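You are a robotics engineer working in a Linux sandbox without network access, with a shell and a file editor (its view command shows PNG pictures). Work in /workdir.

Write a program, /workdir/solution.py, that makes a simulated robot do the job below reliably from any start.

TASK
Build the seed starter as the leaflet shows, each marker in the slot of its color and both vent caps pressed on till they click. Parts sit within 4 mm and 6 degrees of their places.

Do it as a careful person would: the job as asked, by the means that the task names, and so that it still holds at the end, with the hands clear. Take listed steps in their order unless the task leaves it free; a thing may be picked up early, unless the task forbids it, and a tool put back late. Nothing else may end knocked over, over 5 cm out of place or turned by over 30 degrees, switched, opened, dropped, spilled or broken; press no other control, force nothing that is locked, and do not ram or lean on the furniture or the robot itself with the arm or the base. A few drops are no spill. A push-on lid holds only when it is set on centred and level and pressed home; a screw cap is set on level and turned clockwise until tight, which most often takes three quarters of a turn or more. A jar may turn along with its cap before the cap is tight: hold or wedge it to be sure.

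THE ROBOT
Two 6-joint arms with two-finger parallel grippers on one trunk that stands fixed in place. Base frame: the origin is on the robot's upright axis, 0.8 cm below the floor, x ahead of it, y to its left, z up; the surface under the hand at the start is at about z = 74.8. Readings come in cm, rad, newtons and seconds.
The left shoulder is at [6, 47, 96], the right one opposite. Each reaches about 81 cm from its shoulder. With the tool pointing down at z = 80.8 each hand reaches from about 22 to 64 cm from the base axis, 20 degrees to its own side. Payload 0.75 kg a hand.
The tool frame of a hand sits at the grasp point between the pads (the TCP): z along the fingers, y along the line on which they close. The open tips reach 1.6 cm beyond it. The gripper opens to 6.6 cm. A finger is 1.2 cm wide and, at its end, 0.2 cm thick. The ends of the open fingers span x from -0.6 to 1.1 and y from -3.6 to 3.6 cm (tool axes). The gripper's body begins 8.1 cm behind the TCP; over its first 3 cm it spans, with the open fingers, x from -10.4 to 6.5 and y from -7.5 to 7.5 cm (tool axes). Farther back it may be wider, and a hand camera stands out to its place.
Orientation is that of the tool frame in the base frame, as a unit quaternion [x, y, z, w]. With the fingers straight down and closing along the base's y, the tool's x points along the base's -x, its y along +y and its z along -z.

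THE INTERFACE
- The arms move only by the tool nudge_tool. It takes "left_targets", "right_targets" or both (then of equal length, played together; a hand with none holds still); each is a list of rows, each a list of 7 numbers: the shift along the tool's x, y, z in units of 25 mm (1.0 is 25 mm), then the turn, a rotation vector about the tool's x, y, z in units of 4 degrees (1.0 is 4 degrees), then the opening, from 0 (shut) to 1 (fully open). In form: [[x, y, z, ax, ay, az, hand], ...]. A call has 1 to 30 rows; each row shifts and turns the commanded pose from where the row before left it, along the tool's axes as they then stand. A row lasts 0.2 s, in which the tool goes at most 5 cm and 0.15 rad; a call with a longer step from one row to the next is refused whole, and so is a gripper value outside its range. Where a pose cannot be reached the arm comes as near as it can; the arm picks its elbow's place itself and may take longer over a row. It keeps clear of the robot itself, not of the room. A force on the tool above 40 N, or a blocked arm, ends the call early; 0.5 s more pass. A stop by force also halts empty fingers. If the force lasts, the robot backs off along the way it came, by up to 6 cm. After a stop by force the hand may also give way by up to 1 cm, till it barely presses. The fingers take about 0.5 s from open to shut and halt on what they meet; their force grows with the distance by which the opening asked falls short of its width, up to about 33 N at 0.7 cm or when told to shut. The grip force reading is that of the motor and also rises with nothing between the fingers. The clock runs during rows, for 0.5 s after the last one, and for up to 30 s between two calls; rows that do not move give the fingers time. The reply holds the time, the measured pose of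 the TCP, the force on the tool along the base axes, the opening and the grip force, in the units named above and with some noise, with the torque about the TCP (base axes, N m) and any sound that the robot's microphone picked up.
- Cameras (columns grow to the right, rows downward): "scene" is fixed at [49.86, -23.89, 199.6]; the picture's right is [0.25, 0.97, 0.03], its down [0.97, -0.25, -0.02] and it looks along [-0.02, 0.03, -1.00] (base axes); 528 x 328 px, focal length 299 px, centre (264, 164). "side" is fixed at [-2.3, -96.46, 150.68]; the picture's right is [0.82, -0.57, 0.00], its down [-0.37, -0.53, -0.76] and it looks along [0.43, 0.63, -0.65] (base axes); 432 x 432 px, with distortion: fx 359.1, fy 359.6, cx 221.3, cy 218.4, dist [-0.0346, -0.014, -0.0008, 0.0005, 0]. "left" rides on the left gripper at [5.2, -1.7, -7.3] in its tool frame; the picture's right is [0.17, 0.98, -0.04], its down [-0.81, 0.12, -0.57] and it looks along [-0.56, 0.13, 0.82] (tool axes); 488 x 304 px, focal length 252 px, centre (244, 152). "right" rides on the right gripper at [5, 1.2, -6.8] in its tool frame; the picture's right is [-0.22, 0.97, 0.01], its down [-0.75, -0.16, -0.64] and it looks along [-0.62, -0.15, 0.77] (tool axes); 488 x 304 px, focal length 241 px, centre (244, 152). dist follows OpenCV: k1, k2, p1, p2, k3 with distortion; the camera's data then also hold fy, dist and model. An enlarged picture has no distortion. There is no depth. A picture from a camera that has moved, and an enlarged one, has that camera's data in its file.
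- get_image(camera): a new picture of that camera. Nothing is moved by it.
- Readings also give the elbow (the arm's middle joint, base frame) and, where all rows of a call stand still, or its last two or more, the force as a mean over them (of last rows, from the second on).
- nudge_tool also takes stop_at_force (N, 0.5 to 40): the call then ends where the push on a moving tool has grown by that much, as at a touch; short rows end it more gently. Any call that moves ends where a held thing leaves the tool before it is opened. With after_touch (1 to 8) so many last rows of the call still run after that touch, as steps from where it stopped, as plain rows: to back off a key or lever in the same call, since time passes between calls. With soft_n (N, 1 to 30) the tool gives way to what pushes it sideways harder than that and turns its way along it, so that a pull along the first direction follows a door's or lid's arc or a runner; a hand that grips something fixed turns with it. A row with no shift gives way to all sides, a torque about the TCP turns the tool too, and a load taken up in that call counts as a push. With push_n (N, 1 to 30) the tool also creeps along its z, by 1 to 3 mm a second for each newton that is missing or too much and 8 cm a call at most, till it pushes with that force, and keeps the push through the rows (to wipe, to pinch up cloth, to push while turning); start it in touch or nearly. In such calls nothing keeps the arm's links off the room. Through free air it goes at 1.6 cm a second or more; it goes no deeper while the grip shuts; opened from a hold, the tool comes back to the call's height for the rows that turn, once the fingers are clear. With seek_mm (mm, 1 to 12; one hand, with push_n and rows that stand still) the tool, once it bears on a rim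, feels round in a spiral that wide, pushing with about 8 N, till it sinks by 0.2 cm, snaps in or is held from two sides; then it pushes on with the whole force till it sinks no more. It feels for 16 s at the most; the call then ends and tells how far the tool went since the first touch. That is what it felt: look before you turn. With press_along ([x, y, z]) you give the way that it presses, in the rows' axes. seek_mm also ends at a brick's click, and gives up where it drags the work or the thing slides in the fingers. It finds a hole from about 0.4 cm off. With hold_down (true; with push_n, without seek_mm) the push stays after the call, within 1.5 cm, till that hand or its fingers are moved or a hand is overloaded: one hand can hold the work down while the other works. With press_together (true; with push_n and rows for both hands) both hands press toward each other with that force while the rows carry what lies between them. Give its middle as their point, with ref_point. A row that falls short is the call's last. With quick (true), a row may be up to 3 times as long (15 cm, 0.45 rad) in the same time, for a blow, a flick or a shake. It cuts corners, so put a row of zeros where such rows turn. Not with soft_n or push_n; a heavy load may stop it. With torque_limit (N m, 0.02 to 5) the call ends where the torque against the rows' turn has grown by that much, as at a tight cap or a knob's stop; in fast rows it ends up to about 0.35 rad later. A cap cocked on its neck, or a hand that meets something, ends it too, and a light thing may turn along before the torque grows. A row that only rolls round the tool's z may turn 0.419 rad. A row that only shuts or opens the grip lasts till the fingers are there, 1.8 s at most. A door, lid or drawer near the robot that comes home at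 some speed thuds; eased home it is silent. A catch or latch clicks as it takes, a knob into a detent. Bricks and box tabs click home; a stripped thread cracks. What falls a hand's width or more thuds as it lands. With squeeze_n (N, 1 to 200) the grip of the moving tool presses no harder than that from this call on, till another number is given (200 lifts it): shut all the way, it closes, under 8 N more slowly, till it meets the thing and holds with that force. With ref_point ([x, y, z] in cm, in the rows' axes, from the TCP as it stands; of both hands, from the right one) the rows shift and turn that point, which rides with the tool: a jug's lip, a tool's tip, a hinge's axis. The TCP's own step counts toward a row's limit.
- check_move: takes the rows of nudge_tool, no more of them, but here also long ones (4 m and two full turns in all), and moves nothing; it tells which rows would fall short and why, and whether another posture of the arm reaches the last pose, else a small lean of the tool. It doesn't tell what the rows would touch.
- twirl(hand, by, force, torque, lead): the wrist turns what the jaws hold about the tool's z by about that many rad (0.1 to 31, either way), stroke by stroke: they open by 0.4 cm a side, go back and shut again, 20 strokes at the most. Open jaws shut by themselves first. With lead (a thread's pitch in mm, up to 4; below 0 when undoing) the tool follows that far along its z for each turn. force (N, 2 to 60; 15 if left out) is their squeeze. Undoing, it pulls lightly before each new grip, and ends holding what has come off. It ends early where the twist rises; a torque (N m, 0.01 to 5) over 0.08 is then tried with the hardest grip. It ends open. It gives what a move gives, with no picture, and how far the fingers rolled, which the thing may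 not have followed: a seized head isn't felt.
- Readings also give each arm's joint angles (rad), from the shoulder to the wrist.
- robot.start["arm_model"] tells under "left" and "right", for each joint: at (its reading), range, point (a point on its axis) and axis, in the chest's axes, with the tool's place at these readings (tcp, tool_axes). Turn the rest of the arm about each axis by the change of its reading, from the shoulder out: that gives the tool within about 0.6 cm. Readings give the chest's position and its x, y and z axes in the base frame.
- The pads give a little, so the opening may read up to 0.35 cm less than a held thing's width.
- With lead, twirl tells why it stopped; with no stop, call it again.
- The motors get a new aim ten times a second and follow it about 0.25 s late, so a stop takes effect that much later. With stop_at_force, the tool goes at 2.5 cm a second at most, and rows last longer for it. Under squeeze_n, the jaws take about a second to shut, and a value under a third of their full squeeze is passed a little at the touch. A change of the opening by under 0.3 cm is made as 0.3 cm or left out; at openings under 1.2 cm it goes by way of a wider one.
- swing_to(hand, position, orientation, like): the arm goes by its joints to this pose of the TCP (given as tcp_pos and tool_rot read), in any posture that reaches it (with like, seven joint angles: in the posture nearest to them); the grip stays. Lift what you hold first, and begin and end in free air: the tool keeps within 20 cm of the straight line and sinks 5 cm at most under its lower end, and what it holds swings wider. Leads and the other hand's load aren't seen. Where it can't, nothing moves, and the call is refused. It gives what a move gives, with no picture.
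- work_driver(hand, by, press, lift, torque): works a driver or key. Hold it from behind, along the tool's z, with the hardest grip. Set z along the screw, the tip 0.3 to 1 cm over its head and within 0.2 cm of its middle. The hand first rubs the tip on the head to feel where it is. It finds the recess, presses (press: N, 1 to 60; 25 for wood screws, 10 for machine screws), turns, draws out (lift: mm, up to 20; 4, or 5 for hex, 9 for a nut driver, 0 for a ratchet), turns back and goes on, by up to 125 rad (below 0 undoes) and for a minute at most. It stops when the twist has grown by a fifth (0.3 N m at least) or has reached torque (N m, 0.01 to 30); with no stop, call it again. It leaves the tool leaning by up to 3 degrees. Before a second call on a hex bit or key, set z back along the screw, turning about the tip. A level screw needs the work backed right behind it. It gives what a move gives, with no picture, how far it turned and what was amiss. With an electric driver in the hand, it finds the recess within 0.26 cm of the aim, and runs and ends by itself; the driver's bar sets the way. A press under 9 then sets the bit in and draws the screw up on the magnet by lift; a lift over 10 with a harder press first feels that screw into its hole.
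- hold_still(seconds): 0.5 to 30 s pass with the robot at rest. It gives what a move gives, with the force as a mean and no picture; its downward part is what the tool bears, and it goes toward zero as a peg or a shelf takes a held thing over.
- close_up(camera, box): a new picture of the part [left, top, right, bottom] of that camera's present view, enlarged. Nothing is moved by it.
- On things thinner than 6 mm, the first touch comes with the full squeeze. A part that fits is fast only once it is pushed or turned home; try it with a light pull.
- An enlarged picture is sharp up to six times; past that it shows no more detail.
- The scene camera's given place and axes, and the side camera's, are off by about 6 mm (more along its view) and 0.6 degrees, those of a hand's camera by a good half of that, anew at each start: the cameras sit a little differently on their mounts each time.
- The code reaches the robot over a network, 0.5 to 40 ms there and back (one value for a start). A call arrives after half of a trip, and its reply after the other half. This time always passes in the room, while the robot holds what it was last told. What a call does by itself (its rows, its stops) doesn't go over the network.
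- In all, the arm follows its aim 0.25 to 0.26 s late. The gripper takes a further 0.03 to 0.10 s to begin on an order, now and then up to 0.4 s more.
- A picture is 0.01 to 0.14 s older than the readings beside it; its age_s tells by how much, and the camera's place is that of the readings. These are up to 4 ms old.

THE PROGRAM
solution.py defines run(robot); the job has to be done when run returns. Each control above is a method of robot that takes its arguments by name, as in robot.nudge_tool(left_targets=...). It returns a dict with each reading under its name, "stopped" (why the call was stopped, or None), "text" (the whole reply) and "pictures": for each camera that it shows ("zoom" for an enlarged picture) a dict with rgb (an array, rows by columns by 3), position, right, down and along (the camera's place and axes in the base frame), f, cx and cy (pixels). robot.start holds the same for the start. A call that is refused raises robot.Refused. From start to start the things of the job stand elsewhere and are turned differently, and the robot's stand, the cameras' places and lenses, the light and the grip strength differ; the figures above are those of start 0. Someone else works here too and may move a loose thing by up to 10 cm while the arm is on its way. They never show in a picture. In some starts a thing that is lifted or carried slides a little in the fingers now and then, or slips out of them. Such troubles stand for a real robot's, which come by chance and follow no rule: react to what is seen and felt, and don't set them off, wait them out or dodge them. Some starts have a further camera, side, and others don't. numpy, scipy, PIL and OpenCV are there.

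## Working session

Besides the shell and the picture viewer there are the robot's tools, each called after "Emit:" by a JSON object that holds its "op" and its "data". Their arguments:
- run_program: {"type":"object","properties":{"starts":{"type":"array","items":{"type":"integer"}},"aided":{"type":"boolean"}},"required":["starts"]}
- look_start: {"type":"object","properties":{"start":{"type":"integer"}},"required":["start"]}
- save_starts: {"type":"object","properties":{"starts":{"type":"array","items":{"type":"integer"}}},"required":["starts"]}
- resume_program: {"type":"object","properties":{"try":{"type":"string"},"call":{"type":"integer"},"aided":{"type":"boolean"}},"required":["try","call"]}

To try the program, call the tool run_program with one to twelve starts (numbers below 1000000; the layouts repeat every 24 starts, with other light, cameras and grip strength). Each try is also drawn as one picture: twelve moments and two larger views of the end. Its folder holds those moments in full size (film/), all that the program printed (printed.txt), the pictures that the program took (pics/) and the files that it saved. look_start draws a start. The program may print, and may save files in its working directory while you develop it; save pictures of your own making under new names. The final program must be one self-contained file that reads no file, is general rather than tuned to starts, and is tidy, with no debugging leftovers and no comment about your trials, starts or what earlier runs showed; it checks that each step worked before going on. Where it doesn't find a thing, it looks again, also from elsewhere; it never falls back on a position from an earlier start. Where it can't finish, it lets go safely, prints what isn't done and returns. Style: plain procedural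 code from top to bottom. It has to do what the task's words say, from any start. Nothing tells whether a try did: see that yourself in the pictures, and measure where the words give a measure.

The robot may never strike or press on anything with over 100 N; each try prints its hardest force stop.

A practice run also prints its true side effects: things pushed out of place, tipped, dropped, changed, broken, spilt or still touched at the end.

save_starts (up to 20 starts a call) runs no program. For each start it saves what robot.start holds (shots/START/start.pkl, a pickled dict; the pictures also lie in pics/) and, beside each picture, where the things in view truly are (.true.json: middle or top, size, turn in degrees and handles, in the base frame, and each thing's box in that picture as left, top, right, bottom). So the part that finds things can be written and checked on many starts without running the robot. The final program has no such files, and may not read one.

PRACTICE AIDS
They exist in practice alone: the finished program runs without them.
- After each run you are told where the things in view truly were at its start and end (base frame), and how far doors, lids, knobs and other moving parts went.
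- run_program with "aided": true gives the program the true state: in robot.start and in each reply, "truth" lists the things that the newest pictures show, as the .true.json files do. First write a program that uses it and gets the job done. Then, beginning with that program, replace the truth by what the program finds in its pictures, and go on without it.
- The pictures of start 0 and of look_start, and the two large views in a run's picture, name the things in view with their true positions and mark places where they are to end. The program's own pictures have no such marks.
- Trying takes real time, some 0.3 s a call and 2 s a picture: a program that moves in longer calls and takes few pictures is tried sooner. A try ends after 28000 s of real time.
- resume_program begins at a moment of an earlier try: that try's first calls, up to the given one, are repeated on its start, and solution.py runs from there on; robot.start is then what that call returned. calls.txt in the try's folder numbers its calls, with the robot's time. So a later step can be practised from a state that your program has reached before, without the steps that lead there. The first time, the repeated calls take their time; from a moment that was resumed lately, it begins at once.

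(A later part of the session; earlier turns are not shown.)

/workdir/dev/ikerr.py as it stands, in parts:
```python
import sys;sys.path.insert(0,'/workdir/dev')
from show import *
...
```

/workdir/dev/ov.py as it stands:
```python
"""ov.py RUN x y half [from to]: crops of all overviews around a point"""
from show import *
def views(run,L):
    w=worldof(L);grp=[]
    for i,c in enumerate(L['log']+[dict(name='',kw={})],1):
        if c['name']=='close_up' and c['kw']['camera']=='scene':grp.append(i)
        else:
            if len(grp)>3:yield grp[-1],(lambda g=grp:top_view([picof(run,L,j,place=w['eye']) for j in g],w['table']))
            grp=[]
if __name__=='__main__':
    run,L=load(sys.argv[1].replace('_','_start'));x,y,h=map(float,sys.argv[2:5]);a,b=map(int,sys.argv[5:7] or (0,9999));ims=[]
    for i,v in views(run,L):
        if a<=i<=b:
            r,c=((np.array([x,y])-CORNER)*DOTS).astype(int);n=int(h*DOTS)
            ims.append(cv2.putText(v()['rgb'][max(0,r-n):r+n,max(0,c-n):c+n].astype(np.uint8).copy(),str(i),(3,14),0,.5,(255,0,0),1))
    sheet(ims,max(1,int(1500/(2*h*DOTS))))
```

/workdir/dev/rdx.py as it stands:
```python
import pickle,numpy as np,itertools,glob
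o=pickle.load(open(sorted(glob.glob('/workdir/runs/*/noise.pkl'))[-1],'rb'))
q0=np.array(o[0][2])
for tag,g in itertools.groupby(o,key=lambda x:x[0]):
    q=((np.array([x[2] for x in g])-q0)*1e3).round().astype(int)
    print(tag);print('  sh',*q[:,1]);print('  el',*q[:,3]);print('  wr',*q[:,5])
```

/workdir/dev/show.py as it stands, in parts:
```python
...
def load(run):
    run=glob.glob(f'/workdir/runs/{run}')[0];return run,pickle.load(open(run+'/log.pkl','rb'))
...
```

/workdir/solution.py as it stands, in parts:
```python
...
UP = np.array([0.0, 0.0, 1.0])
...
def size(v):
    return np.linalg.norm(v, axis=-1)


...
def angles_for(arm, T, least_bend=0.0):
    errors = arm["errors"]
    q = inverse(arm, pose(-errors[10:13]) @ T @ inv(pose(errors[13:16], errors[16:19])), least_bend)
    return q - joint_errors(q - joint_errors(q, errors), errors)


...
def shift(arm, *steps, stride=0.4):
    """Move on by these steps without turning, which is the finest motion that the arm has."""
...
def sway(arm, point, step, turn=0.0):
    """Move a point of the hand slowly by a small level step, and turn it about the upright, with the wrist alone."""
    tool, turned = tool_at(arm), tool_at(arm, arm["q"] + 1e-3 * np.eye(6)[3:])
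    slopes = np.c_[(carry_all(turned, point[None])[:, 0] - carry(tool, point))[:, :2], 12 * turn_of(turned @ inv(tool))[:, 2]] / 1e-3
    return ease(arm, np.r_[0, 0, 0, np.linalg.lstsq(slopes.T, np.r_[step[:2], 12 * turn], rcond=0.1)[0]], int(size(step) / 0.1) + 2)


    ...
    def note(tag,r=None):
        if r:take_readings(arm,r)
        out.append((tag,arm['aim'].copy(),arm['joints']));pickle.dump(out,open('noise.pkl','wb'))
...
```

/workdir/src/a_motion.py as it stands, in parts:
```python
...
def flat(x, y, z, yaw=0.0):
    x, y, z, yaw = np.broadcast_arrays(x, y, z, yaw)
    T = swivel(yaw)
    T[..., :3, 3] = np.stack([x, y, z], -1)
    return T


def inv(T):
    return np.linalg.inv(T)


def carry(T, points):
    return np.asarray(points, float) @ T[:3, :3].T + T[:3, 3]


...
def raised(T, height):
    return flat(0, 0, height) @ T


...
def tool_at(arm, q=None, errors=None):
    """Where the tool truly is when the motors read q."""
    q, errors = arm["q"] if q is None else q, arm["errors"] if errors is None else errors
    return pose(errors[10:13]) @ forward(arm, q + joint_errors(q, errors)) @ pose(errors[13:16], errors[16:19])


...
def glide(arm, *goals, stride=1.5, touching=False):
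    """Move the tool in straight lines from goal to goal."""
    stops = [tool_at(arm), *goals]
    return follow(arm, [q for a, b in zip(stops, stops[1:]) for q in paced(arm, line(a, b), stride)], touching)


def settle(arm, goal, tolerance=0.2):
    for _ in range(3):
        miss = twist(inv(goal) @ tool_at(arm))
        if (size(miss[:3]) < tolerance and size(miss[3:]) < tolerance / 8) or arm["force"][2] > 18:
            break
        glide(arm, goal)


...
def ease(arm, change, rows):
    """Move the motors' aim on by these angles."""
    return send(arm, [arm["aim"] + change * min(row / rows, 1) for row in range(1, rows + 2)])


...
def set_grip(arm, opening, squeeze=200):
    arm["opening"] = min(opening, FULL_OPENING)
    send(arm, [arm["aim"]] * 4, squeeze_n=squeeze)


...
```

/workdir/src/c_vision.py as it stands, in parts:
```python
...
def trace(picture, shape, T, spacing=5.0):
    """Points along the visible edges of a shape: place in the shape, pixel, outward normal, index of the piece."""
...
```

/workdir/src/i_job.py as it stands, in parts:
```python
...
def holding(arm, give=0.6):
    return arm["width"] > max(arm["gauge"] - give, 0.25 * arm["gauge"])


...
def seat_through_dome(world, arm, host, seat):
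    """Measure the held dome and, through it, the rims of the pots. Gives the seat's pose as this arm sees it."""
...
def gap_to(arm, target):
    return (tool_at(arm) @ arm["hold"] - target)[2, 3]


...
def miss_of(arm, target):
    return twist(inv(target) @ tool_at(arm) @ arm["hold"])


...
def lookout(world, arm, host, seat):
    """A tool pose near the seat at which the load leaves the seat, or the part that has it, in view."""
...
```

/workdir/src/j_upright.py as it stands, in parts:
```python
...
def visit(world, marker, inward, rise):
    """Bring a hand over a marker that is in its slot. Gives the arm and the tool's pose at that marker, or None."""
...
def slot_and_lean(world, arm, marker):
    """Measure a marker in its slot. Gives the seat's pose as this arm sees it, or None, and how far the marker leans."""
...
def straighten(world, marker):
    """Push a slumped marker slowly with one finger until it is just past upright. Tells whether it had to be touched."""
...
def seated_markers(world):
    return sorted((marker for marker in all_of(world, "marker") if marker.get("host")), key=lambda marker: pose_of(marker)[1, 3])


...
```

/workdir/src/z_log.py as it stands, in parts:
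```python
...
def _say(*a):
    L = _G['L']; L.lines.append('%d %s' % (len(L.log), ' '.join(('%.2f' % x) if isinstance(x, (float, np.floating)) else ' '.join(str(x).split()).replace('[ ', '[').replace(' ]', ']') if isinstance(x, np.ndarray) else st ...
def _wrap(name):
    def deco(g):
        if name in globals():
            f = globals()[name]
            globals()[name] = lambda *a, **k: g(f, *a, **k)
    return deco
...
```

```bash
cd /workdir && grep -n "SURVEY" runs/062_start119/trace.txt runs/061_start112/trace.txt | head -5; ./ed <<'E'
ed('j',('def straighten(','def seated_markers'),'''def straighten(world, marker):
    """Push a leaning marker upright with one finger. The arm stands still for that, since the jaws move far more finely.

    Tells whether the marker had to be touched.
    """
    plan = visit(world, marker, 0, 0.9)
    if not plan:
        return False
    arm = plan["arm"]
    target, lean = slot_and_lean(world, arm, marker)
    for attempt, stop in enumerate(_G['stops'].pop(0)):
        side = np.sign(lean)
        arm["opening"] = 4.4
        settle(arm, target @ flat(0, -side, 0.9) @ plan["grip"], 0.3)
        target = slot_and_lean(world, arm, marker)[0]
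        width = 2 * (stop - side * carry(inv(target) @ tool_at(arm), FINGERTIP)[1])
        for spare in (0.99, 0.66, 0.33, 0):
            set_grip(arm, width + spare + np.clip(arm["opening"] - arm["width"], -0.1, 0.1), _G['squeeze'])
            _say('   width', arm["opening"], arm["width"])
        _say('   lean face', side * carry(inv(target) @ tool_at(arm), FINGERTIP)[1] + arm["width"] / 2)
        set_grip(arm, 4.4)
        target, lean = slot_and_lean(world, arm, marker)
    glide(arm, raised(tool_at(arm), 2.5))
    return attempt > 0


''')
E
cat mk | sed -n 8,16p; cat dev/paints.py | head -30
```

```text
runs/062_start119/trace.txt:59:50 SURVEY 20
runs/062_start119/trace.txt:351:371 SURVEY 20
runs/062_start119/trace.txt:562:609 SURVEY 20
runs/062_start119/trace.txt:733:781 SURVEY 20
runs/061_start112/trace.txt:66:49 SURVEY 20
R={}
for r,call in zip(sys.argv[1::2],sys.argv[2::2]):
    run,L=load(r.replace('_','_start'));call=int(call)
    w=pickle.loads([w for n,w in L['worlds'] if n==call][-1])
    sc=dict(L['start']['pictures']['scene']);sc['rgb']=sc['rgb']*0
    j,v=list(views(run,L))[1];v=v();w1=wat(L,j+12);learn_paints(w1,v)
    w['paints']={k:np.uint8(x*20+.5) for k,x in w1['paints'].items()}
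    R[[c['r']['clock'] for c in L['log'][:call] if 'clock' in c.get('r',{})][-1]]=(pickle.dumps(w),sc,L['start']['arm_model'])
print('_RES=%r'%base64.b64encode(zlib.compress(pickle.dumps(R))))
from ov import *
np.set_printoptions(precision=2,suppress=True,linewidth=170)
def wat(L,i):
    n=max(k for k,(c,_) in enumerate(L['worlds']) if c<=i);return worldof(L,n)
if __name__=='__main__':
  for r in sys.argv[1:]:
    run,L=load(r.replace('_','_start'));i,v=list(views(run,L))[1];v=v();w=wat(L,i+12)
    med=lambda m:np.median(v['hue'][m>0],axis=0);s=w['scale'];d=all_of(w,'deck')[0]
    o={c:med(covered(v,[block(2,.4,[.5],x,y)*s],pose_of(d))&~covered(v,[block(1.1,.6,[.5,1.7],x,y)*s],pose_of(d))) for c,(x,y) in zip(COLOURS,SLOTS)}
    P=all_of(w,'pot');o['soil']=med(sum(covered(v,[lathe((1.9,5.65))*s],pose_of(p)) for p in P))
    o['clay']=med(sum(covered(v,[lathe((1.7,0),(2.4,6.2))*s],pose_of(p))&~covered(v,[lathe((2.4,6.2))*s],pose_of(p)) for p in P))
    o['wood']=med(v['plain'])
    print(r,*[k[:2]+str(x).replace('0.','.').replace('  ',' ') for k,x in o.items()])
```

```bash
cd /workdir && head -3 runs/062_start119/calls.txt | cut -c1-100; wc -l runs/062_start119/calls.txt; ./mk 062_119 50 061_112 49 && cat >> solution.py <<'E'
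def build(world):
    _G['stops']=[(s,-.45,s,-.45) for s in (.1,.14,.18,.22,.26,.3)]*2
    for _G['squeeze'] in (200,3):
        for marker in seated_markers(world): straighten(world, marker)
E
```

```text
1 1.7 s nudge_tool
2 3.4 s nudge_tool
3 5.1 s nudge_tool
1859 runs/062_start119/calls.txt
```

```bash
cd /workdir && tail -1 runs/062_start119/trace.txt; sed -n '773,777p;822,828p' runs/062_start119/calls.txt | tr '\n' ';'
```

```text
1085 END real 2148 cpu 95
773 1177.5 s nudge_tool;774 1177.5 s close_up;775 1177.5 s get_image;776 1177.5 s get_image;777 1181.7 s nudge_tool;822 1235.3 s close_up;823 1235.3 s close_up;824 1235.4 s close_up;825 1242.8 s nudge_tool;826 1242.8 s get_image;827 1242.8 s close_up;828 1244.5 s nudge_tool;
```

Emit:
{"op": "resume_program", "data": {"try": "062_start119", "call": 824, "aided": true}}

```text
start 119: the program ran to its end; ended at 1833 s after 574 calls; force stops 0; side effects: none; picture: runs/066_start119/film.png
truly, at the start (base frame, cm): water reservoir middle [47.9, -6.3, 75.7], turned -73.0 degrees; deck leg middle [31.0, -11.3, 76.7], turned 14.0 degrees; deck leg middle [64.5, -20.8, 76.7], turned 66.0 degrees; deck leg middle [60.5, -23.8, 76.7], turned 4.0 degrees; deck leg middle [36.3, -21.8, 76.7], turned -172.0 degrees; pot deck middle [65.6, 28.2, 75.5], turned -86.0 degrees; sown pot middle [46.9, 18.0, 77.2], turned 72.0 degrees; tomato marker middle [35.4, -37.4, 77.6], turned -108.0 degrees; sown pot middle [47.2, 27.9, 77.2], turned 21.0 degrees; squash marker middle [39.1, -26.1, 77.6], turned -108.0 degrees; sown pot middle [30.1, 23.5, 77.2], turned 88.0 degrees; basil marker middle [32.7, -44.8, 77.6], turned -108.0 degrees; sown pot middle [32.1, 15.4, 77.2], turned 174.0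 degrees; carrot marker middle [37.8, -29.9, 77.6], turned -108.0 degrees; sown pot middle [32.8, -0.7, 77.2], turned 68.0 degrees; radish marker middle [33.9, -41.1, 77.6], turned -108.0 degrees
truly, at the end (base frame, cm): water reservoir middle [44.8, -4.9, 75.6], turned -106.0 degrees; deck leg middle [38.8, -13.7, 77.1], turned -60.0 degrees; deck leg middle [44.4, 5.8, 77.1], turned 102.0 degrees; deck leg middle [50.9, 4.0, 77.1], turned 29.0 degrees; deck leg middle [45.3, -15.6, 77.1], turned -114.0 degrees; pot deck middle [44.9, -4.8, 79.6], turned -106.0 degrees; sown pot middle [49.9, 0.6, 77.5], turned 65.0 degrees; tomato marker middle [53.2, -0.5, 81.5], turned -106.0 degrees; sown pot middle [41.6, -3.9, 77.5], turned 5.0 degrees; squash marker middle [51.6, -6.7, 81.5], turned -106.0 degrees; sown pot middle [43.3, 2.3, 77.5], turned 84.0 degrees; basil marker middle [49.9, -12.8, 81.5], turned -106.0 degrees; sown pot middle [48.2, -5.6, 77.5], turned -78.0 degrees; carrot marker middle [40.2, 3.1, 81.5], turned -106.0 degrees; sown pot middle [46.5, -11.9, 77.5], turned 65.0 degrees; radish marker middle [38.6, -3.0, 81.5], turned -106.0 degrees
Not built in: 1 x dome
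```

```bash
cd /workdir && ./tl 066_119 | sed -E 's/;[0-9]+ /;/g' | cut -c1-260; grep width runs/066_start119/trace.txt | awk '{printf "%s/%s ",$3,$4}' | cut -c1-330; echo;  grep width runs/066_start119/trace.txt | tail -16| awk '{printf "%s/%s ",$3,$4}'
```

```text
1 <66>;
 lime r;<66666>;5.60;5.80;<56666>;<26666>;<66666> face -.12;-5.60;-5.70;<76666>;<66666> face -.43;5.40;5.70;<56666>;<36666>;face .06;-2.70;-2.70;<66666>;face -.40;5.50;
 blue r;<666666>;-5.50;-5.50;<626666>;face .13;2.10;1.80;<666666>;face -.47;-5.50;-5.60;<656666>;<626666>;face .06;2.00;2.00;<666666>;face -.40;-5.50;
 yellow r;-5.60;-5.50;<666466>;<666166>;face .14;1.70;1.80;<666666>;<677767> D1 face -.48;<660666>;5.50;5.70;<660566>;<660666>;face .23;-5.50;<660606>;-5.50;<664606>;<665766> face -.50;<666666>;5.10;
 pink l;-5.60;-5.70;<666636>;face .29;2.50;2.40;<666666>;<677677> face -.44;<666666>;-5.50;-5.70;<666656>;<666626>;face .05;2.40;2.40;<666666>;<677677>;face -.52;<606660>;-5.60;
 red r;-5.40;-4.90;<605660>;<604660>;<606660> face .25;6.00;5.60;<677670> face -.45;<666660>;-5.30;-5.20;<665660>;<663660>;<662660>;face .16;2.60;2.40;<666660>;<667660> face -.23;<666660>;-5.20;
 orange l;.50;.40;<666666> face .16;-5.50;-5.50;<766767> face -.48;<666666>;5.70;5.60;<666662>;face .24;-2.10;-1.90;<666666>;face -.34;5.60;
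 lime r;5.70;5.70;<366666>;<066666>;<666666> face .21;-5.70;-5.70;<266666>;<666666>;face -.30;5.50;5.60;<566666>;<166666>;<666666> face -.04;-5.70;-5.60;face -.37;5.50;
 blue r;-5.50;-5.40;face -.05;5.70;5.50;face -.40;-5.50;-5.50;face .15;1.80;1.70;face -.38;-5.50;
 yellow r;5.50;5.60;<666566>;<666466>;<666666> face .07;-5.60;-5.60;<666767> face -.48;<666666>;5.10;5.60;<666466>;<666066> face .09;<666666>;5.70;5.60;<777776> face -.41;<666666>;-5.60;
 pink l;-5.40;-5.60;<666656>;<666626>;face .19;2.40;2.40;<666666>;face -.36;-5.60;-5.70;<666626>;face .05;1.90;1.90;<666666>;<777776>;<666666> face -.45;-5.60;
 red r;-5.20;-5.00;<661666>;face .34;.10;.00;<666666>;<777776>;<777776> D1 face -.59;<666666>;5.40;5.50;<663666>;<662666> face .23;-2.20;-2.10;<666666>;face -.36;5.80;
 orange l;5.60;5.60;<666661>;face .25;-1.30;-1.10;<666666>;face -.27;5.60;5.60;<666663>;<666662> face .29;-1.80;-1.60;<666666>;<667667>;<667667> D1 face -.47;<660662>;-1.90;
3.52/3.56 3.12/3.17 2.77/2.77 2.49/2.48 2.28/2.24 1.95/1.95 1.59/1.58 1.26/1.25 3.37/3.37 2.99/2.97 2.69/2.67 2.36/2.38 2.03/2.08 1.60/1.58 1.35/1.29 1.05/1.09 3.08/3.10 2.73/2.71 2.43/2.41 2.10/2.11 2.14/2.11 1.82/1.82 1.47/1.49 1.11/1.09 3.05/3.00 2.76/2.71 2.43/2.41 2.07/2.11 2.03/2.01 1.71/1.72 1.35/1.39 0.99/1.02 3.32/3.30 

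4.00/3.96 3.68/3.66 3.32/3.27 3.03/2.87 2.24/2.15 1.96/2.05 1.45/1.35 1.31/1.35 3.62/3.76 3.15/3.17 2.90/2.87 2.62/2.57 2.16/2.18 1.77/1.78 1.45/1.39 1.19/1.12 
```

```bash
cd /workdir && ./ed <<'E'
ed('a','int(size(step) / 0.1) + 2)','int(size(step) / 0.15) + 1)')
ed('j',('def straighten(','def seated_markers'),'''def push_upright(world, arm, marker, target, side):
    """Push a marker slowly with one finger, from the side to which it leans, till it stands flat against the far wall of its slot."""
    way = -side * target[:3, 1]
    for stop in (0.9, 0.5, 0.35):
        sway(arm, FINGERTIP, max(0, (target[:3, 3] - carry(tool_at(arm), FINGERTIP)) @ way + arm["width"] / 2 - stop) * way)
    target, lean = slot_and_lean(world, arm, marker)
    face = lambda: (target[:3, 3] - carry(tool_at(arm), FINGERTIP)) @ way + arm["width"] / 2
    goal = carry(tool_at(arm), FINGERTIP) @ way + max(4.8 * side * lean + 0.055, face() - 0.17)
    faces = [face(), face() - 4.8 * side * lean - 0.055]
    for _ in range(12):
        left = goal - carry(tool_at(arm), FINGERTIP) @ way
        if left < 0.015:
            break
        sway(arm, FINGERTIP, (0.02 + left / 3) * way)
        faces.append(face())
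    lean = slot_and_lean(world, arm, marker)[1]
    _say('   lean faces', (100 * np.array(faces)).round().astype(int))
    sway(arm, FINGERTIP, -0.8 * way)


def straighten(world, marker):
    """Set a marker upright in its slot. Tells whether it had to be touched."""
    plan = visit(world, marker, 0, 0.9)
    if not plan:
        return False
    arm = plan["arm"]
    for attempt in range(8):
        target, lean = slot_and_lean(world, arm, marker)
        if abs(lean) < (0.015 if attempt < 6 else UPRIGHT):
            break
        settle(arm, raised(target, 0.9) @ plan["grip"], 0.3)
        push_upright(world, arm, marker, target, np.sign(lean))
    if attempt:
        glide(arm, raised(tool_at(arm), 2.5))
    return attempt > 0


''')
E
./mk 062_119 50 061_112 49 && cat >> solution.py <<'E'
def build(world):
    for marker in seated_markers(world): straighten(world, marker)
E
```

```text
(no output)
```

Emit:
{"op": "resume_program", "data": {"try": "062_start119", "call": 824, "aided": true}}

```text
start 119: the program ran to its end; ended at 1741 s after 588 calls; force stops 0; side effects: none; picture: runs/067_start119/film.png
truly, at the start (base frame, cm): water reservoir middle [47.9, -6.3, 75.7], turned -73.0 degrees; deck leg middle [31.0, -11.3, 76.7], turned 14.0 degrees; deck leg middle [64.5, -20.8, 76.7], turned 66.0 degrees; deck leg middle [60.5, -23.8, 76.7], turned 4.0 degrees; deck leg middle [36.3, -21.8, 76.7], turned -172.0 degrees; pot deck middle [65.6, 28.2, 75.5], turned -86.0 degrees; sown pot middle [46.9, 18.0, 77.2], turned 72.0 degrees; tomato marker middle [35.4, -37.4, 77.6], turned -108.0 degrees; sown pot middle [47.2, 27.9, 77.2], turned 21.0 degrees; squash marker middle [39.1, -26.1, 77.6], turned -108.0 degrees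; sown pot middle [30.1, 23.5, 77.2], turned 88.0 degrees; basil marker middle [32.7, -44.8, 77.6], turned -108.0 degrees; sown pot middle [32.1, 15.4, 77.2], turned 174.0 degrees; carrot marker middle [37.8, -29.9, 77.6], turned -108.0 degrees; sown pot middle [32.8, -0.7, 77.2], turned 68.0 degrees; radish marker middle [33.9, -41.1, 77.6], turned -108.0 degrees
truly, at the end (base frame, cm): water reservoir middle [44.8, -4.9, 75.6], turned -106.0 degrees; deck leg middle [38.8, -13.7, 77.1], turned -61.0 degrees; deck leg middle [44.3, 5.8, 77.1], turned 101.0 degrees; deck leg middle [50.9, 4.0, 77.1], turned 29.0 degrees; deck leg middle [45.3, -15.5, 77.1], turned -115.0 degrees; pot deck middle [44.9, -4.8, 79.6], turned -106.0 degrees; sown pot middle [49.8, 0.6, 77.5], turned 65.0 degrees; tomato marker middle [53.1, -0.4, 81.5], turned -106.0 degrees; sown pot middle [41.6, -3.9, 77.5], turned 4.0 degrees; squash marker middle [51.5, -6.6, 81.5], turned -106.0 degrees; sown pot middle [43.3, 2.3, 77.5], turned 85.0 degrees; basil marker middle [49.6, -12.7, 81.5], turned -106.0 degrees; sown pot middle [48.3, -5.6, 77.5], turned -80.0 degrees; carrot marker middle [40.0, 3.3, 81.5], turned -105.0 degrees; sown pot middle [46.5, -11.9, 77.5], turned 65.0 degrees; radish marker middle [38.4, -3.0, 81.5], turned -106.0 degrees
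Not built in: 1 x dome
```

```bash
cd /workdir && ./tl 067_119 | sed -E 's/;[0-9]+ /;/g; s/0;/;/g; s/(<[0-9]+>;?)+(<[0-9]+>)/\2/g' | cut -c1-520
```

```text
1 <666>;
 lime r;<66666>;5.4;<36666>;2.9;<46666>;-3.40 | faces [30 0 22 20 -6];-3.4;<36666>;-2.9;<66666>;-5.50 | faces [41 11 25 25 19 14 14 14 14 -10];<666666>;-5.5;<366666>;-1.5;<166666>;1.10 | faces [26 8 30 26 5];1.5;1.6;<066666>;-.20 | faces [38 18 40 27 17];<666666>;-5.6;<266666>;-1.8;<066666>;.60 | faces [28 8 22 8];<166666>;-.6;
 blue r;-5.5;<064666>;-3.0;<062666>;2.00 | faces [40 10 13 12 12 12 12 3];1.9;1.8;<064666>;-3.80 | faces [35 14 36 28 33 18 18 18 18 -6];-3.8;-3.6;<062666>;1.90 | faces [48 13 31 23 3];1.7;1.6;<066666>;-5.50 | faces [36 17 16];-5.5;<063666>;-2.8;<062666>;1.90 | faces [39 10 38 23 23 0];1.9;<060666>;-.3;<066666>;-5.50 | faces [16 14 17 17 17 6];-5.5;<062666>;-1.5;<061666>;1.20 | faces [29 10 28 8];<062666>;1.9;
 yellow r;-5.5;<062646>;-3.9;<062666>;5.80 | faces [40 1 12 17 6 6 6 -9];5.7;<062646>;3.9;<062636>;-2.50 | faces [39 1 26 16 21 8 1];-2.5;<062606> -.2;<062626>;2.70 | faces [20 13 21 21 -6];<062636>;2.5;2.7;<062626>;-2.10 | faces [41 13 32 32 8];-2.3;-2.1;<062636>;3.30 | faces [36 13 10];3.0;3.2;3.00 | faces [39 7 26 13 13 11 11 11 2];2.9;3.1;<062626>;-1.80 | faces [40 8 18 18 18 13 13 13 10 10];-2.0;
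 pink l;-5.5;<052626>;-4.1;<062626>;5.80 | faces [46 6 20 26 13 13 8 8 -17];5.6;<042626>;3.4;<002626>;-.80 | faces [40 6 24 29 6];<012626>;.4;
 red r;-5.2;<002426>;-3.0;<002126>;1.40 | faces [43 13 35 27 11];<002226>;2.5;<002626>;-5.3;-5.20 | faces [14 52];-5.2;<002426>;-3.3;<002026>;.40 | faces [50 17 19 15];<002626>;-5.2;<002026>;1.0;1.00 | faces [14 16];<002526>;-4.3;<002326>;-2.7;<002026>;1.10 | faces [40 11 26 10];<002526>;-3.9;<002426>;-3.1;<002326>;3.10 | faces [39 7 10 10 13 13 13 -1];<002626>;5.8;<002226>;2.1;<002626>;-5.20 | faces [26 3 30 9 8 8 9 -10];-5.2;<002226>;-1.3;<002026>;.10 | faces [29 13 28 12];
 orange l;-5.4;<002024>;-4.3;<002023>;3.00 | faces [45 4 21 22 -2];2.7;<002022>;2.3;<002026>;-5.60 | faces [29 4 30 16 16 1];-5.5;<002022>;-1.8;<002021>;1.30 | faces [30 9 28 6];1.6;<002020>;-.6;<002026>;-5.60 | faces [23 23 24 24 13];-5.6;<002023>;-2.9;<002021>;.90 | faces [37 7 9 9 9 9 9 9 9 5];<002026>;-5.7;<002025>;-4.1;<002021>;1.20 | faces [49 9 25 7];<002023>;-3.0;<002022>;-2.2;<002021>;1.40 | faces [27 3 25 4];<002022>;1.7;
```

```bash
cd /workdir && dev/mkx <<'E'
    N=lambda rows,**k:robot.nudge_tool(right_targets=rows,**k)
    for j in range(3):
        ease(arm,np.r_[0,0,0,0,3e-2*(-1)**j,0],5);note('roll%d'%j)
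        for k in range(16):note('roll%d'%j,N([[0]*5+[.3 if k<8 else -.3,1]]*3+[[0]*6+[1]]))
    for j in range(2):
        ease(arm,np.r_[0,0,0,0,-3e-2*(-1)**j,0],5);note('grip%d'%j)
        for k in range(16):note('grip%d'%j,N([[0]*6+[.5+.1*(k%2)]]*3))
E
```

```text
(no output)
```

Emit:
{"op": "resume_program", "data": {"try": "052_start119", "call": 2}}

```text
start 119: the program ran to its end; ended at 119 s after 86 calls; force stops 0; side effects: none; picture: runs/068_start119/film.png
truly, at the start (base frame, cm): water reservoir middle [47.9, -6.3, 75.7], turned -73.0 degrees; deck leg middle [31.0, -11.3, 76.7], turned 14.0 degrees; deck leg middle [64.5, -20.8, 76.7], turned 66.0 degrees; deck leg middle [60.5, -23.8, 76.7], turned 4.0 degrees; deck leg middle [36.3, -21.8, 76.7], turned -172.0 degrees; pot deck middle [65.6, 28.2, 75.5], turned -86.0 degrees; sown pot middle [46.9, 18.0, 77.2], turned 72.0 degrees; tomato marker middle [35.4, -37.4, 77.6], turned -108.0 degrees; sown pot middle [47.2, 27.9, 77.2], turned 21.0 degrees; squash marker middle [39.1, -26.1, 77.6], turned -108.0 degrees; sown pot middle [30.1, 23.5, 77.2], turned 88.0 degrees; basil marker middle [32.7, -44.8, 77.6], turned -108.0 degrees; sown pot middle [32.1, 15.4, 77.2], turned 174.0 degrees; carrot marker middle [37.8, -29.9, 77.6], turned -108.0 degrees; sown pot middle [32.8, -0.7, 77.2], turned 68.0 degrees; radish marker middle [33.9, -41.1, 77.6], turned -108.0 degrees
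truly, at the end (base frame, cm): water reservoir middle [47.9, -6.3, 75.7], turned -73.0 degrees; deck leg middle [31.0, -11.3, 76.7], turned 14.0 degrees; deck leg middle [64.5, -20.8, 76.7], turned 66.0 degrees; deck leg middle [60.5, -23.8, 76.7], turned 4.0 degrees; deck leg middle [36.3, -21.8, 76.7], turned -172.0 degrees; pot deck middle [65.6, 28.2, 75.5], turned -86.0 degrees; sown pot middle [46.9, 18.0, 77.2], turned 72.0 degrees; tomato marker middle [35.4, -37.4, 77.6], turned -108.0 degrees; sown pot middle [47.2, 27.9, 77.2], turned 21.0 degrees; squash marker middle [39.1, -26.1, 77.6], turned -108.0 degrees; sown pot middle [30.1, 23.5, 77.2], turned 88.0 degrees; basil marker middle [32.7, -44.8, 77.6], turned -108.0 degrees; sown pot middle [32.1, 15.4, 77.2], turned 174.0 degrees; carrot marker middle [37.8, -29.9, 77.6], turned -108.0 degrees; sown pot middle [32.8, -0.7, 77.2], turned 68.0 degrees; radish marker middle [33.9, -41.1, 77.6], turned -108.0 degrees
```

```bash
cd /workdir && python3 dev/rdx.py
```

```text
roll0
  sh 0 0 5 5 7 9 7 7 7 7 7 7 7 7 9 9 9
  el 0 0 -9 -5 -9 7 -5 -3 -2 -3 -9 -9 -10 -10 0 -12 -16
  wr 0 7 5 7 5 -5 5 10 12 10 14 9 16 9 -2 14 19
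roll1
  sh 9 9 9 9 9 9 9 12 12 12 12 12 12 12 12 12 12
  el -9 -9 -9 -3 -3 -5 -10 -21 -16 -5 -12 -17 -12 -17 -17 -17 -17
  wr -18 -16 -23 -23 -23 -18 -16 -16 -21 -25 -18 -16 -19 -16 -14 -16 -16
roll2
  sh 12 12 12 12 12 12 12 12 12 12 12 12 12 12 12 12 12
  el 5 -3 -10 -9 -10 -5 -2 2 2 2 -9 -12 -14 -12 -9 -7 -7
  wr -2 12 14 12 16 12 7 2 3 5 5 9 17 10 10 7 9
grip0
  sh 12 12 12 12 12 12 12 12 12 12 12 12 12 12 12 12 12
  el -14 -16 -9 -9 -5 -5 -5 -5 -5 -5 -5 -5 -5 -5 -5 -5 -5
  wr -16 -11 -21 -19 -21 -21 -23 -23 -23 -23 -21 -30 -21 -30 -21 -21 -21
grip1
  sh 12 12 12 12 12 12 12 12 12 12 12 12 12 12 12 12 12
  el 9 9 9 4 2 2 2 4 4 4 4 -5 -5 4 12 12 12
  wr -4 -2 0 5 7 3 -2 -2 0 -4 2 14 7 0 -9 -7 -5
```

```bash
cd /workdir && ./ed <<'E'
ed('a','int(size(step) / 0.15) + 1)','int(size(step) / 0.1) + 2)')
ed('j',('def push_upright(','def seated_markers'),'''def push_marker(world, arm, marker, target, side, stop):
    """Push a marker slowly with the finger on this side, until that finger is so far short of the middle of the slot."""
    for gap in (0.9, stop + 0.2, stop, stop):
        left = side * carry(inv(target) @ tool_at(arm), FINGERTIP)[1] + arm["width"] / 2 - gap
        if left > 0.035:
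            sway(arm, FINGERTIP, -side * left * target[:3, 1])
        seen = slot_and_lean(world, arm, marker)[0] if gap > 0.5 else None
        target = target if seen is None else seen
    _say('   lean face', side * carry(inv(target) @ tool_at(arm), FINGERTIP)[1] + arm["width"] / 2)
    sway(arm, FINGERTIP, side * (0.9 - stop) * target[:3, 1])


def straighten(world, marker, tries):
    """Set a marker upright. Tells whether it had to be touched.

    It stands best flat against a wall of its slot, which it only reaches from full slump; so for some tries, one that leans a little is tipped first.
    """
    plan = visit(world, marker, 0, 0.9)
    if not plan:
        return False
    arm = plan["arm"]
    for attempt in range(tries + 7):
        target, lean = slot_and_lean(world, arm, marker)
        if abs(lean) < (FLAT if attempt < tries else UPRIGHT):
            break
        tipping = attempt < tries and abs(lean) < SLUMPED
        settle(arm, raised(target, 0.9) @ plan["grip"], 0.3)
        push_marker(world, arm, marker, target, *((-np.sign(lean), -0.28) if tipping else (np.sign(lean), 0.14)))
    if attempt:
        glide(arm, raised(tool_at(arm), 2.5))
    return attempt > 0


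''','UPRIGHT = 0.047','FLAT, UPRIGHT, SLUMPED = 0.015, 0.047, 0.08',
'''    for _ in range(3):
        if not any([straighten(world, marker) for''','''    for tries in (8, 4, 0, 0):
        if not any([straighten(world, marker, tries) for''')
ed('i',('    for height in (5.5, 4.5','def lookout('),'''    for height in (5.5, 4.5, 3.5, 2.6, 2.0, 1.6):
        if not ease(arm, angles_for(arm, raised(target, height) @ inv(arm["hold"])) - arm["q"], 4) or not holding(arm):
            return False
        if height in (4.5, 1.6):
            target = seat_through_dome(world, arm, host, seat)
        if gap_to(arm, target) > height + 1.2:
            return False
    set_grip(arm, 0.0, 3)
    for step in range(50):
        if step % 3 == 0 or gap_to(arm, target) < 0.45:
            target = seat_through_dome(world, arm, host, seat)
        miss = miss_of(arm, target)
        inside = miss[2] + abs(miss[3:5]) @ [8.5, 12] < 0.55
        if miss[2] < 0.95: _say('   lean step', (100 * miss[:3]).round().astype(int))
        if (inside and miss[2] < 0.3) or not holding(arm):
            set_grip(arm, arm["gauge"] + 1.2)
            _say('   lean dropped', step)
            return True
        if inside or size(miss[[0, 1, 5]] * [1, 1, 10]) < 0.09 + 0.25 * max(0, miss[2] - 1):
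            shift(arm, -0.18 * UP)
        else:
            sway(arm, arm["hold"][:3, 3], -0.6 * target[:3, :2] @ miss[:2], -0.6 * miss[5])
    set_grip(arm, 0.0)
    return False


''')
ed('e','''    holds = [holds[world.get("hold", 1)]] if kind == "dome" and world["capped"] and not sliding else holds
''','',
'''        slant = (2.5''','''        wobbly = kind == "dome" and world["capped"] and yaw != CROSSWISE
        slant = (2.5''','drawback + blind + min','drawback + blind + 2 * wobbly + min')
E
cat > dev/force.py <<'E'
_G['n'] = 0
@_wrap('is_slumped')
def _(f, world, marker):
    r = f(world, marker); k = _G['n'] // 6; _G['n'] += 1
    return k < 3
E
./mke; cat dev/force.py >> solution.py
cat > dev/cyc.py <<'E'
"""cyc.py RUN... : marker cycle in brief"""
import sys;sys.path.insert(0,'/workdir/dev')
from show import *
NM=['tomato','squash','basil','carrot','radish','aster'];V=os.environ.get('V')
for r in sys.argv[1:]:
    run,L=load(r.replace('_','_start'));S=['-']*6;st={}
    for i,c in enumerate(L['log'],1):
        for x in c.get('r',{}).get('truth') or []:
            if x['name'].endswith('marker'):S[NM.index(x['name'].split()[0])]=str(min(int(x['tilt']),9))
        st[i]=''.join(S)
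    o=r+':';last='------';mode=None;n=0
    for l in open(run+'/trace.txt'):
        w=l.split()
        if len(w)<2 or not w[0].isdigit():continue
        t=None;i=int(w[0])
        if w[1]=='PICK' and w[2] in('dome','cap'):t=(' pushes %d'%n if n else '')+'\n %d %s%s w%s'%(i,w[2],'>'*(w[-1]=='None'),w[-3]);n=0
        elif w[1]=='lean' and w[2]=='face':n+=1
        elif w[1]=='lean' and w[2]=='veil':s=np.array(w[4:]+[0],int);t=' '+w[3][0]+'SuUuS'[s.argmax()%5]+('%d'%s.max())*int(s.max()<75)
        elif w[1]=='lean' and w[2]=='step':t=''.join(' '+x for x in w[3:]) if V else ' '+w[-1][:-1]
        elif w[1]=='lean' and w[2]=='dropped':t=' drop@'+w[3]
        elif w[1] in('felt','down') and 'dome' in o:t=' '+w[1]
        elif 'heard' in l and 'dome' in o:t=' '+re.findall(r'heard: ([^|\n]*)',l)[0]
        elif 'FAILED' in l:t=' '+w[1]+'!'
        elif w[1]=='END':t=' END %d %ss'%(i,w[3])
        if t is not None:
            if st.get(i,last)!=last:last=st[i];t=' <%s>'%last+t if '\n' in t else t+' <%s>'%last
            o+=t
    print(o)
E
```

```text
(no output)
```

Emit:
{"op": "resume_program", "data": {"try": "052_start119", "call": 774, "aided": true}}

```text
start 119: the program ran to its end; ended at 4297 s after 2493 calls; force stops 0; side effects: none; picture: runs/069_start119/film.png
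truly, at the start (base frame, cm): water reservoir middle [47.9, -6.3, 75.7], turned -73.0 degrees; deck leg middle [31.0, -11.3, 76.7], turned 14.0 degrees; deck leg middle [64.5, -20.8, 76.7], turned 66.0 degrees; deck leg middle [60.5, -23.8, 76.7], turned 4.0 degrees; deck leg middle [36.3, -21.8, 76.7], turned -172.0 degrees; pot deck middle [65.6, 28.2, 75.5], turned -86.0 degrees; sown pot middle [46.9, 18.0, 77.2], turned 72.0 degrees; tomato marker middle [35.4, -37.4, 77.6], turned -108.0 degrees; sown pot middle [47.2, 27.9, 77.2], turned 21.0 degrees; squash marker middle [39.1, -26.1, 77.6], turned -108.0 degrees; sown pot middle [30.1, 23.5, 77.2], turned 88.0 degrees; basil marker middle [32.7, -44.8, 77.6], turned -108.0 degrees; sown pot middle [32.1, 15.4, 77.2], turned 174.0 degrees; carrot marker middle [37.8, -29.9, 77.6], turned -108.0 degrees; sown pot middle [32.8, -0.7, 77.2], turned 68.0 degrees; radish marker middle [33.9, -41.1, 77.6], turned -108.0 degrees
truly, at the end (base frame, cm): water reservoir middle [44.8, -4.9, 75.6], turned -106.0 degrees; deck leg middle [38.7, -13.7, 77.1], turned -60.0 degrees; deck leg middle [44.3, 5.9, 77.1], turned 102.0 degrees; deck leg middle [50.9, 4.0, 77.1], turned 29.0 degrees; deck leg middle [45.3, -15.6, 77.1], turned -115.0 degrees; pot deck middle [44.8, -4.8, 79.6], turned -106.0 degrees; sown pot middle [49.8, 0.6, 77.5], turned 66.0 degrees; tomato marker middle [52.9, -0.5, 81.5], turned -106.0 degrees; sown pot middle [41.6, -3.9, 77.5], turned 5.0 degrees; squash marker middle [51.3, -6.6, 81.5], turned -106.0 degrees; sown pot middle [43.3, 2.3, 77.5], turned 84.0 degrees; basil marker middle [49.6, -12.8, 81.5], turned -106.0 degrees; sown pot middle [48.2, -5.6, 77.5], turned -79.0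 degrees; carrot marker middle [40.0, 3.2, 81.5], turned -106.0 degrees; sown pot middle [46.3, -11.9, 77.5], turned 65.0 degrees; radish marker middle [38.2, -2.9, 81.5], turned -105.0 degrees
The seed starter is built.
```

```bash
cd /workdir && python3 dev/cyc.py 069_119; python3 dev/pushes.py 069_119 | cut -c1-1500
```

```text
069_119: lS <666666> bS yS pS rS oS
 21 dome> w4.05 <010000> pushes 51
 655 dome w4.05 85 68 <060000> 67 68 64 64 35 39 39 40 42 38 33 30 16 <161110> drop@22 <066020> lS <066026> bS yS pu rU oU
 742 dome> w4.05 <122020> pushes 55
 1427 dome w4.05 85 86 78 <222020> 76 <622020> 75 78 76 70 71 71 68 71 66 63 72 70 70 73 55 53 70 68 68 71 71 71 71 72 72 71 73 72 70 71 71 41 <613320> 40 <603420> 88 <606620> 88 89 49 47 <606630> 41 <606620> 37 37 <606630> 37 37 37 37 38 37 <707730> 37 38 37 37 34 <727770> 18 <858880> 18 drop@33 <666610> lS <666606> bS yS pU rS oS
 1625 dome> w4.05 <000011> pushes 65
 2409 dome w4.05 89 65 <000001> 52 <000011> 50 <000001> 37 32 <000101> 25 <100001> drop@22 <100011> lU <101006> bS yU pU ru oU END 2493 3772s
6 190 [4.4 5.2 5.6 5.7 5.9]
2 37 [1.5 1.7 1.8 2.3 2.8]
1 48 [0.3 0.9 1.3 1.7 1.9]
None 63 [0.6 1.3 4.8 5.6 5.7]
4 11 [3.1 3.3 3.5 3.8 4. ]
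3 10 [2.5 2.6 2.9 3.  3. ]
5 16 [3.5 4.  4.2 4.4 4.6]
0 32 [0.  0.1 0.4 0.9 1. ]
8 1 [7.2 7.2 7.2 7.2 7.2]
-0.42:1>5.5(6) -0.41:1>5.5(None) -0.41:3>5.6(6) -0.40:2>5.6(6) -0.37:3>5.4(6) -0.37:1>5.8(6) -0.37:2>5.5(6) -0.37:1>5.4(6) -0.36:4>5.6(None) -0.36:2>5.5(6) -0.36:1>5.5(6) -0.35:2>2.2(2) -0.34:3>5.6(None) -0.34:3>5.6(6) -0.34:1>5.6(6) -0.33:5>5.7(None) -0.33:2>5.5(6) -0.32:3>5.7(None) -0.32:2>5.7(6) -0.32:2>5.6(6) -0.31:2>5.5(6) -0.31:2>5.5(6) -0.31:2>5.5(None) -0.31:3>5.7(6) -0.31:3>5.6(6) -0.30:4>5.4(6) -0.29:4>5.6(6) -0.29:4>5.5(6) -0.28:3>3.0(3) -0.28:2>5.6(None) -0.28:2>5.3(6) -0.27:2>1.8(2) -0.27:1>0.9(0) -0.27:1>5.8(6) -0.27:4>5.5(6) -0.27:1>5.3(6) -0.27:1>5.6(None) -0.27:2>5.5(6) -0.26:4>5.6(6) -0.26:2>5.6(6) -0.26:5>5.5(6) -0.26:4>5.6(None) -0.25:1>5.6(6) -0.25:1>5.5(6) -0.25:4>5.5(6) -0.24:2>5.7(6) -0.24:2>5.6(6) -0.23:1>5.5(6) -0.23:3>5.5(None) -0.22:1>5.3(6) -0.22:1>5.2(6) -0.22:4>5.5(6) -0.21:3>5.6(6) -0.20:4>5.4(6) -0.18:1>5.5(None) -0.18:4>5.5(6) -0.17:6>-5.7(6) -0.06:5>-2.9(3) -0.05:6>5.6(6) -0.04:5>-5.8(6) -0.04:6>-2.7(None) -0.03:6>-5.5(6) -0.02:6>-2.3(2) -0.02:6>-2.1(2) -0.01:5>-5.7(6) 0.00:5>-1.6(1) 0.00:6>5.7(6) 0.00:5>5.0(6) 0.01:6>-2.3(2) 0.01:6>-1.7(None) 0.01:6>-1.8(2) 0.01:5>-2.2(2) 0.02:6>-1.8(1) 0.02:6>-1.3(None) 0.02:5>-2.9(3) 0.02:6>-2.0(None) 0.02:5>-5.9(6) 0.02:5>-5.8(6) 0.04:6>-1.3(1) 0.04:5>5.5(6) 0.04:6>-1.4(1) 0.04:4>-2.3(2) 0.05:5>5.3(6) 0.05:6>-1.7(2) 0.05:6>-2.1(2) 0.05:6>4.3(5) 0.06:6>5.5(6) 0.06:5>-1.7(2) 0.06:6>3.5(None) 0.06:6>-0.8(1) 0.06:4>-1.5(2) 0.06:5>-1.7(1) 0.06:6>0.6(1) 0.07:6>-1.5(1) 0.07:6>-1.2(1) 0.07:6>-1.5(1) 0.08:6>-1.1(
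6:97 6:97 6:84 6:91 6:93 6:96 6:97 6:96 6:95 2:93 0:97 0:99 6:91 6:99 6:88 0:98 6:90 6:89 1:94 6:95 0:95 0:88 1:100 0:93
```

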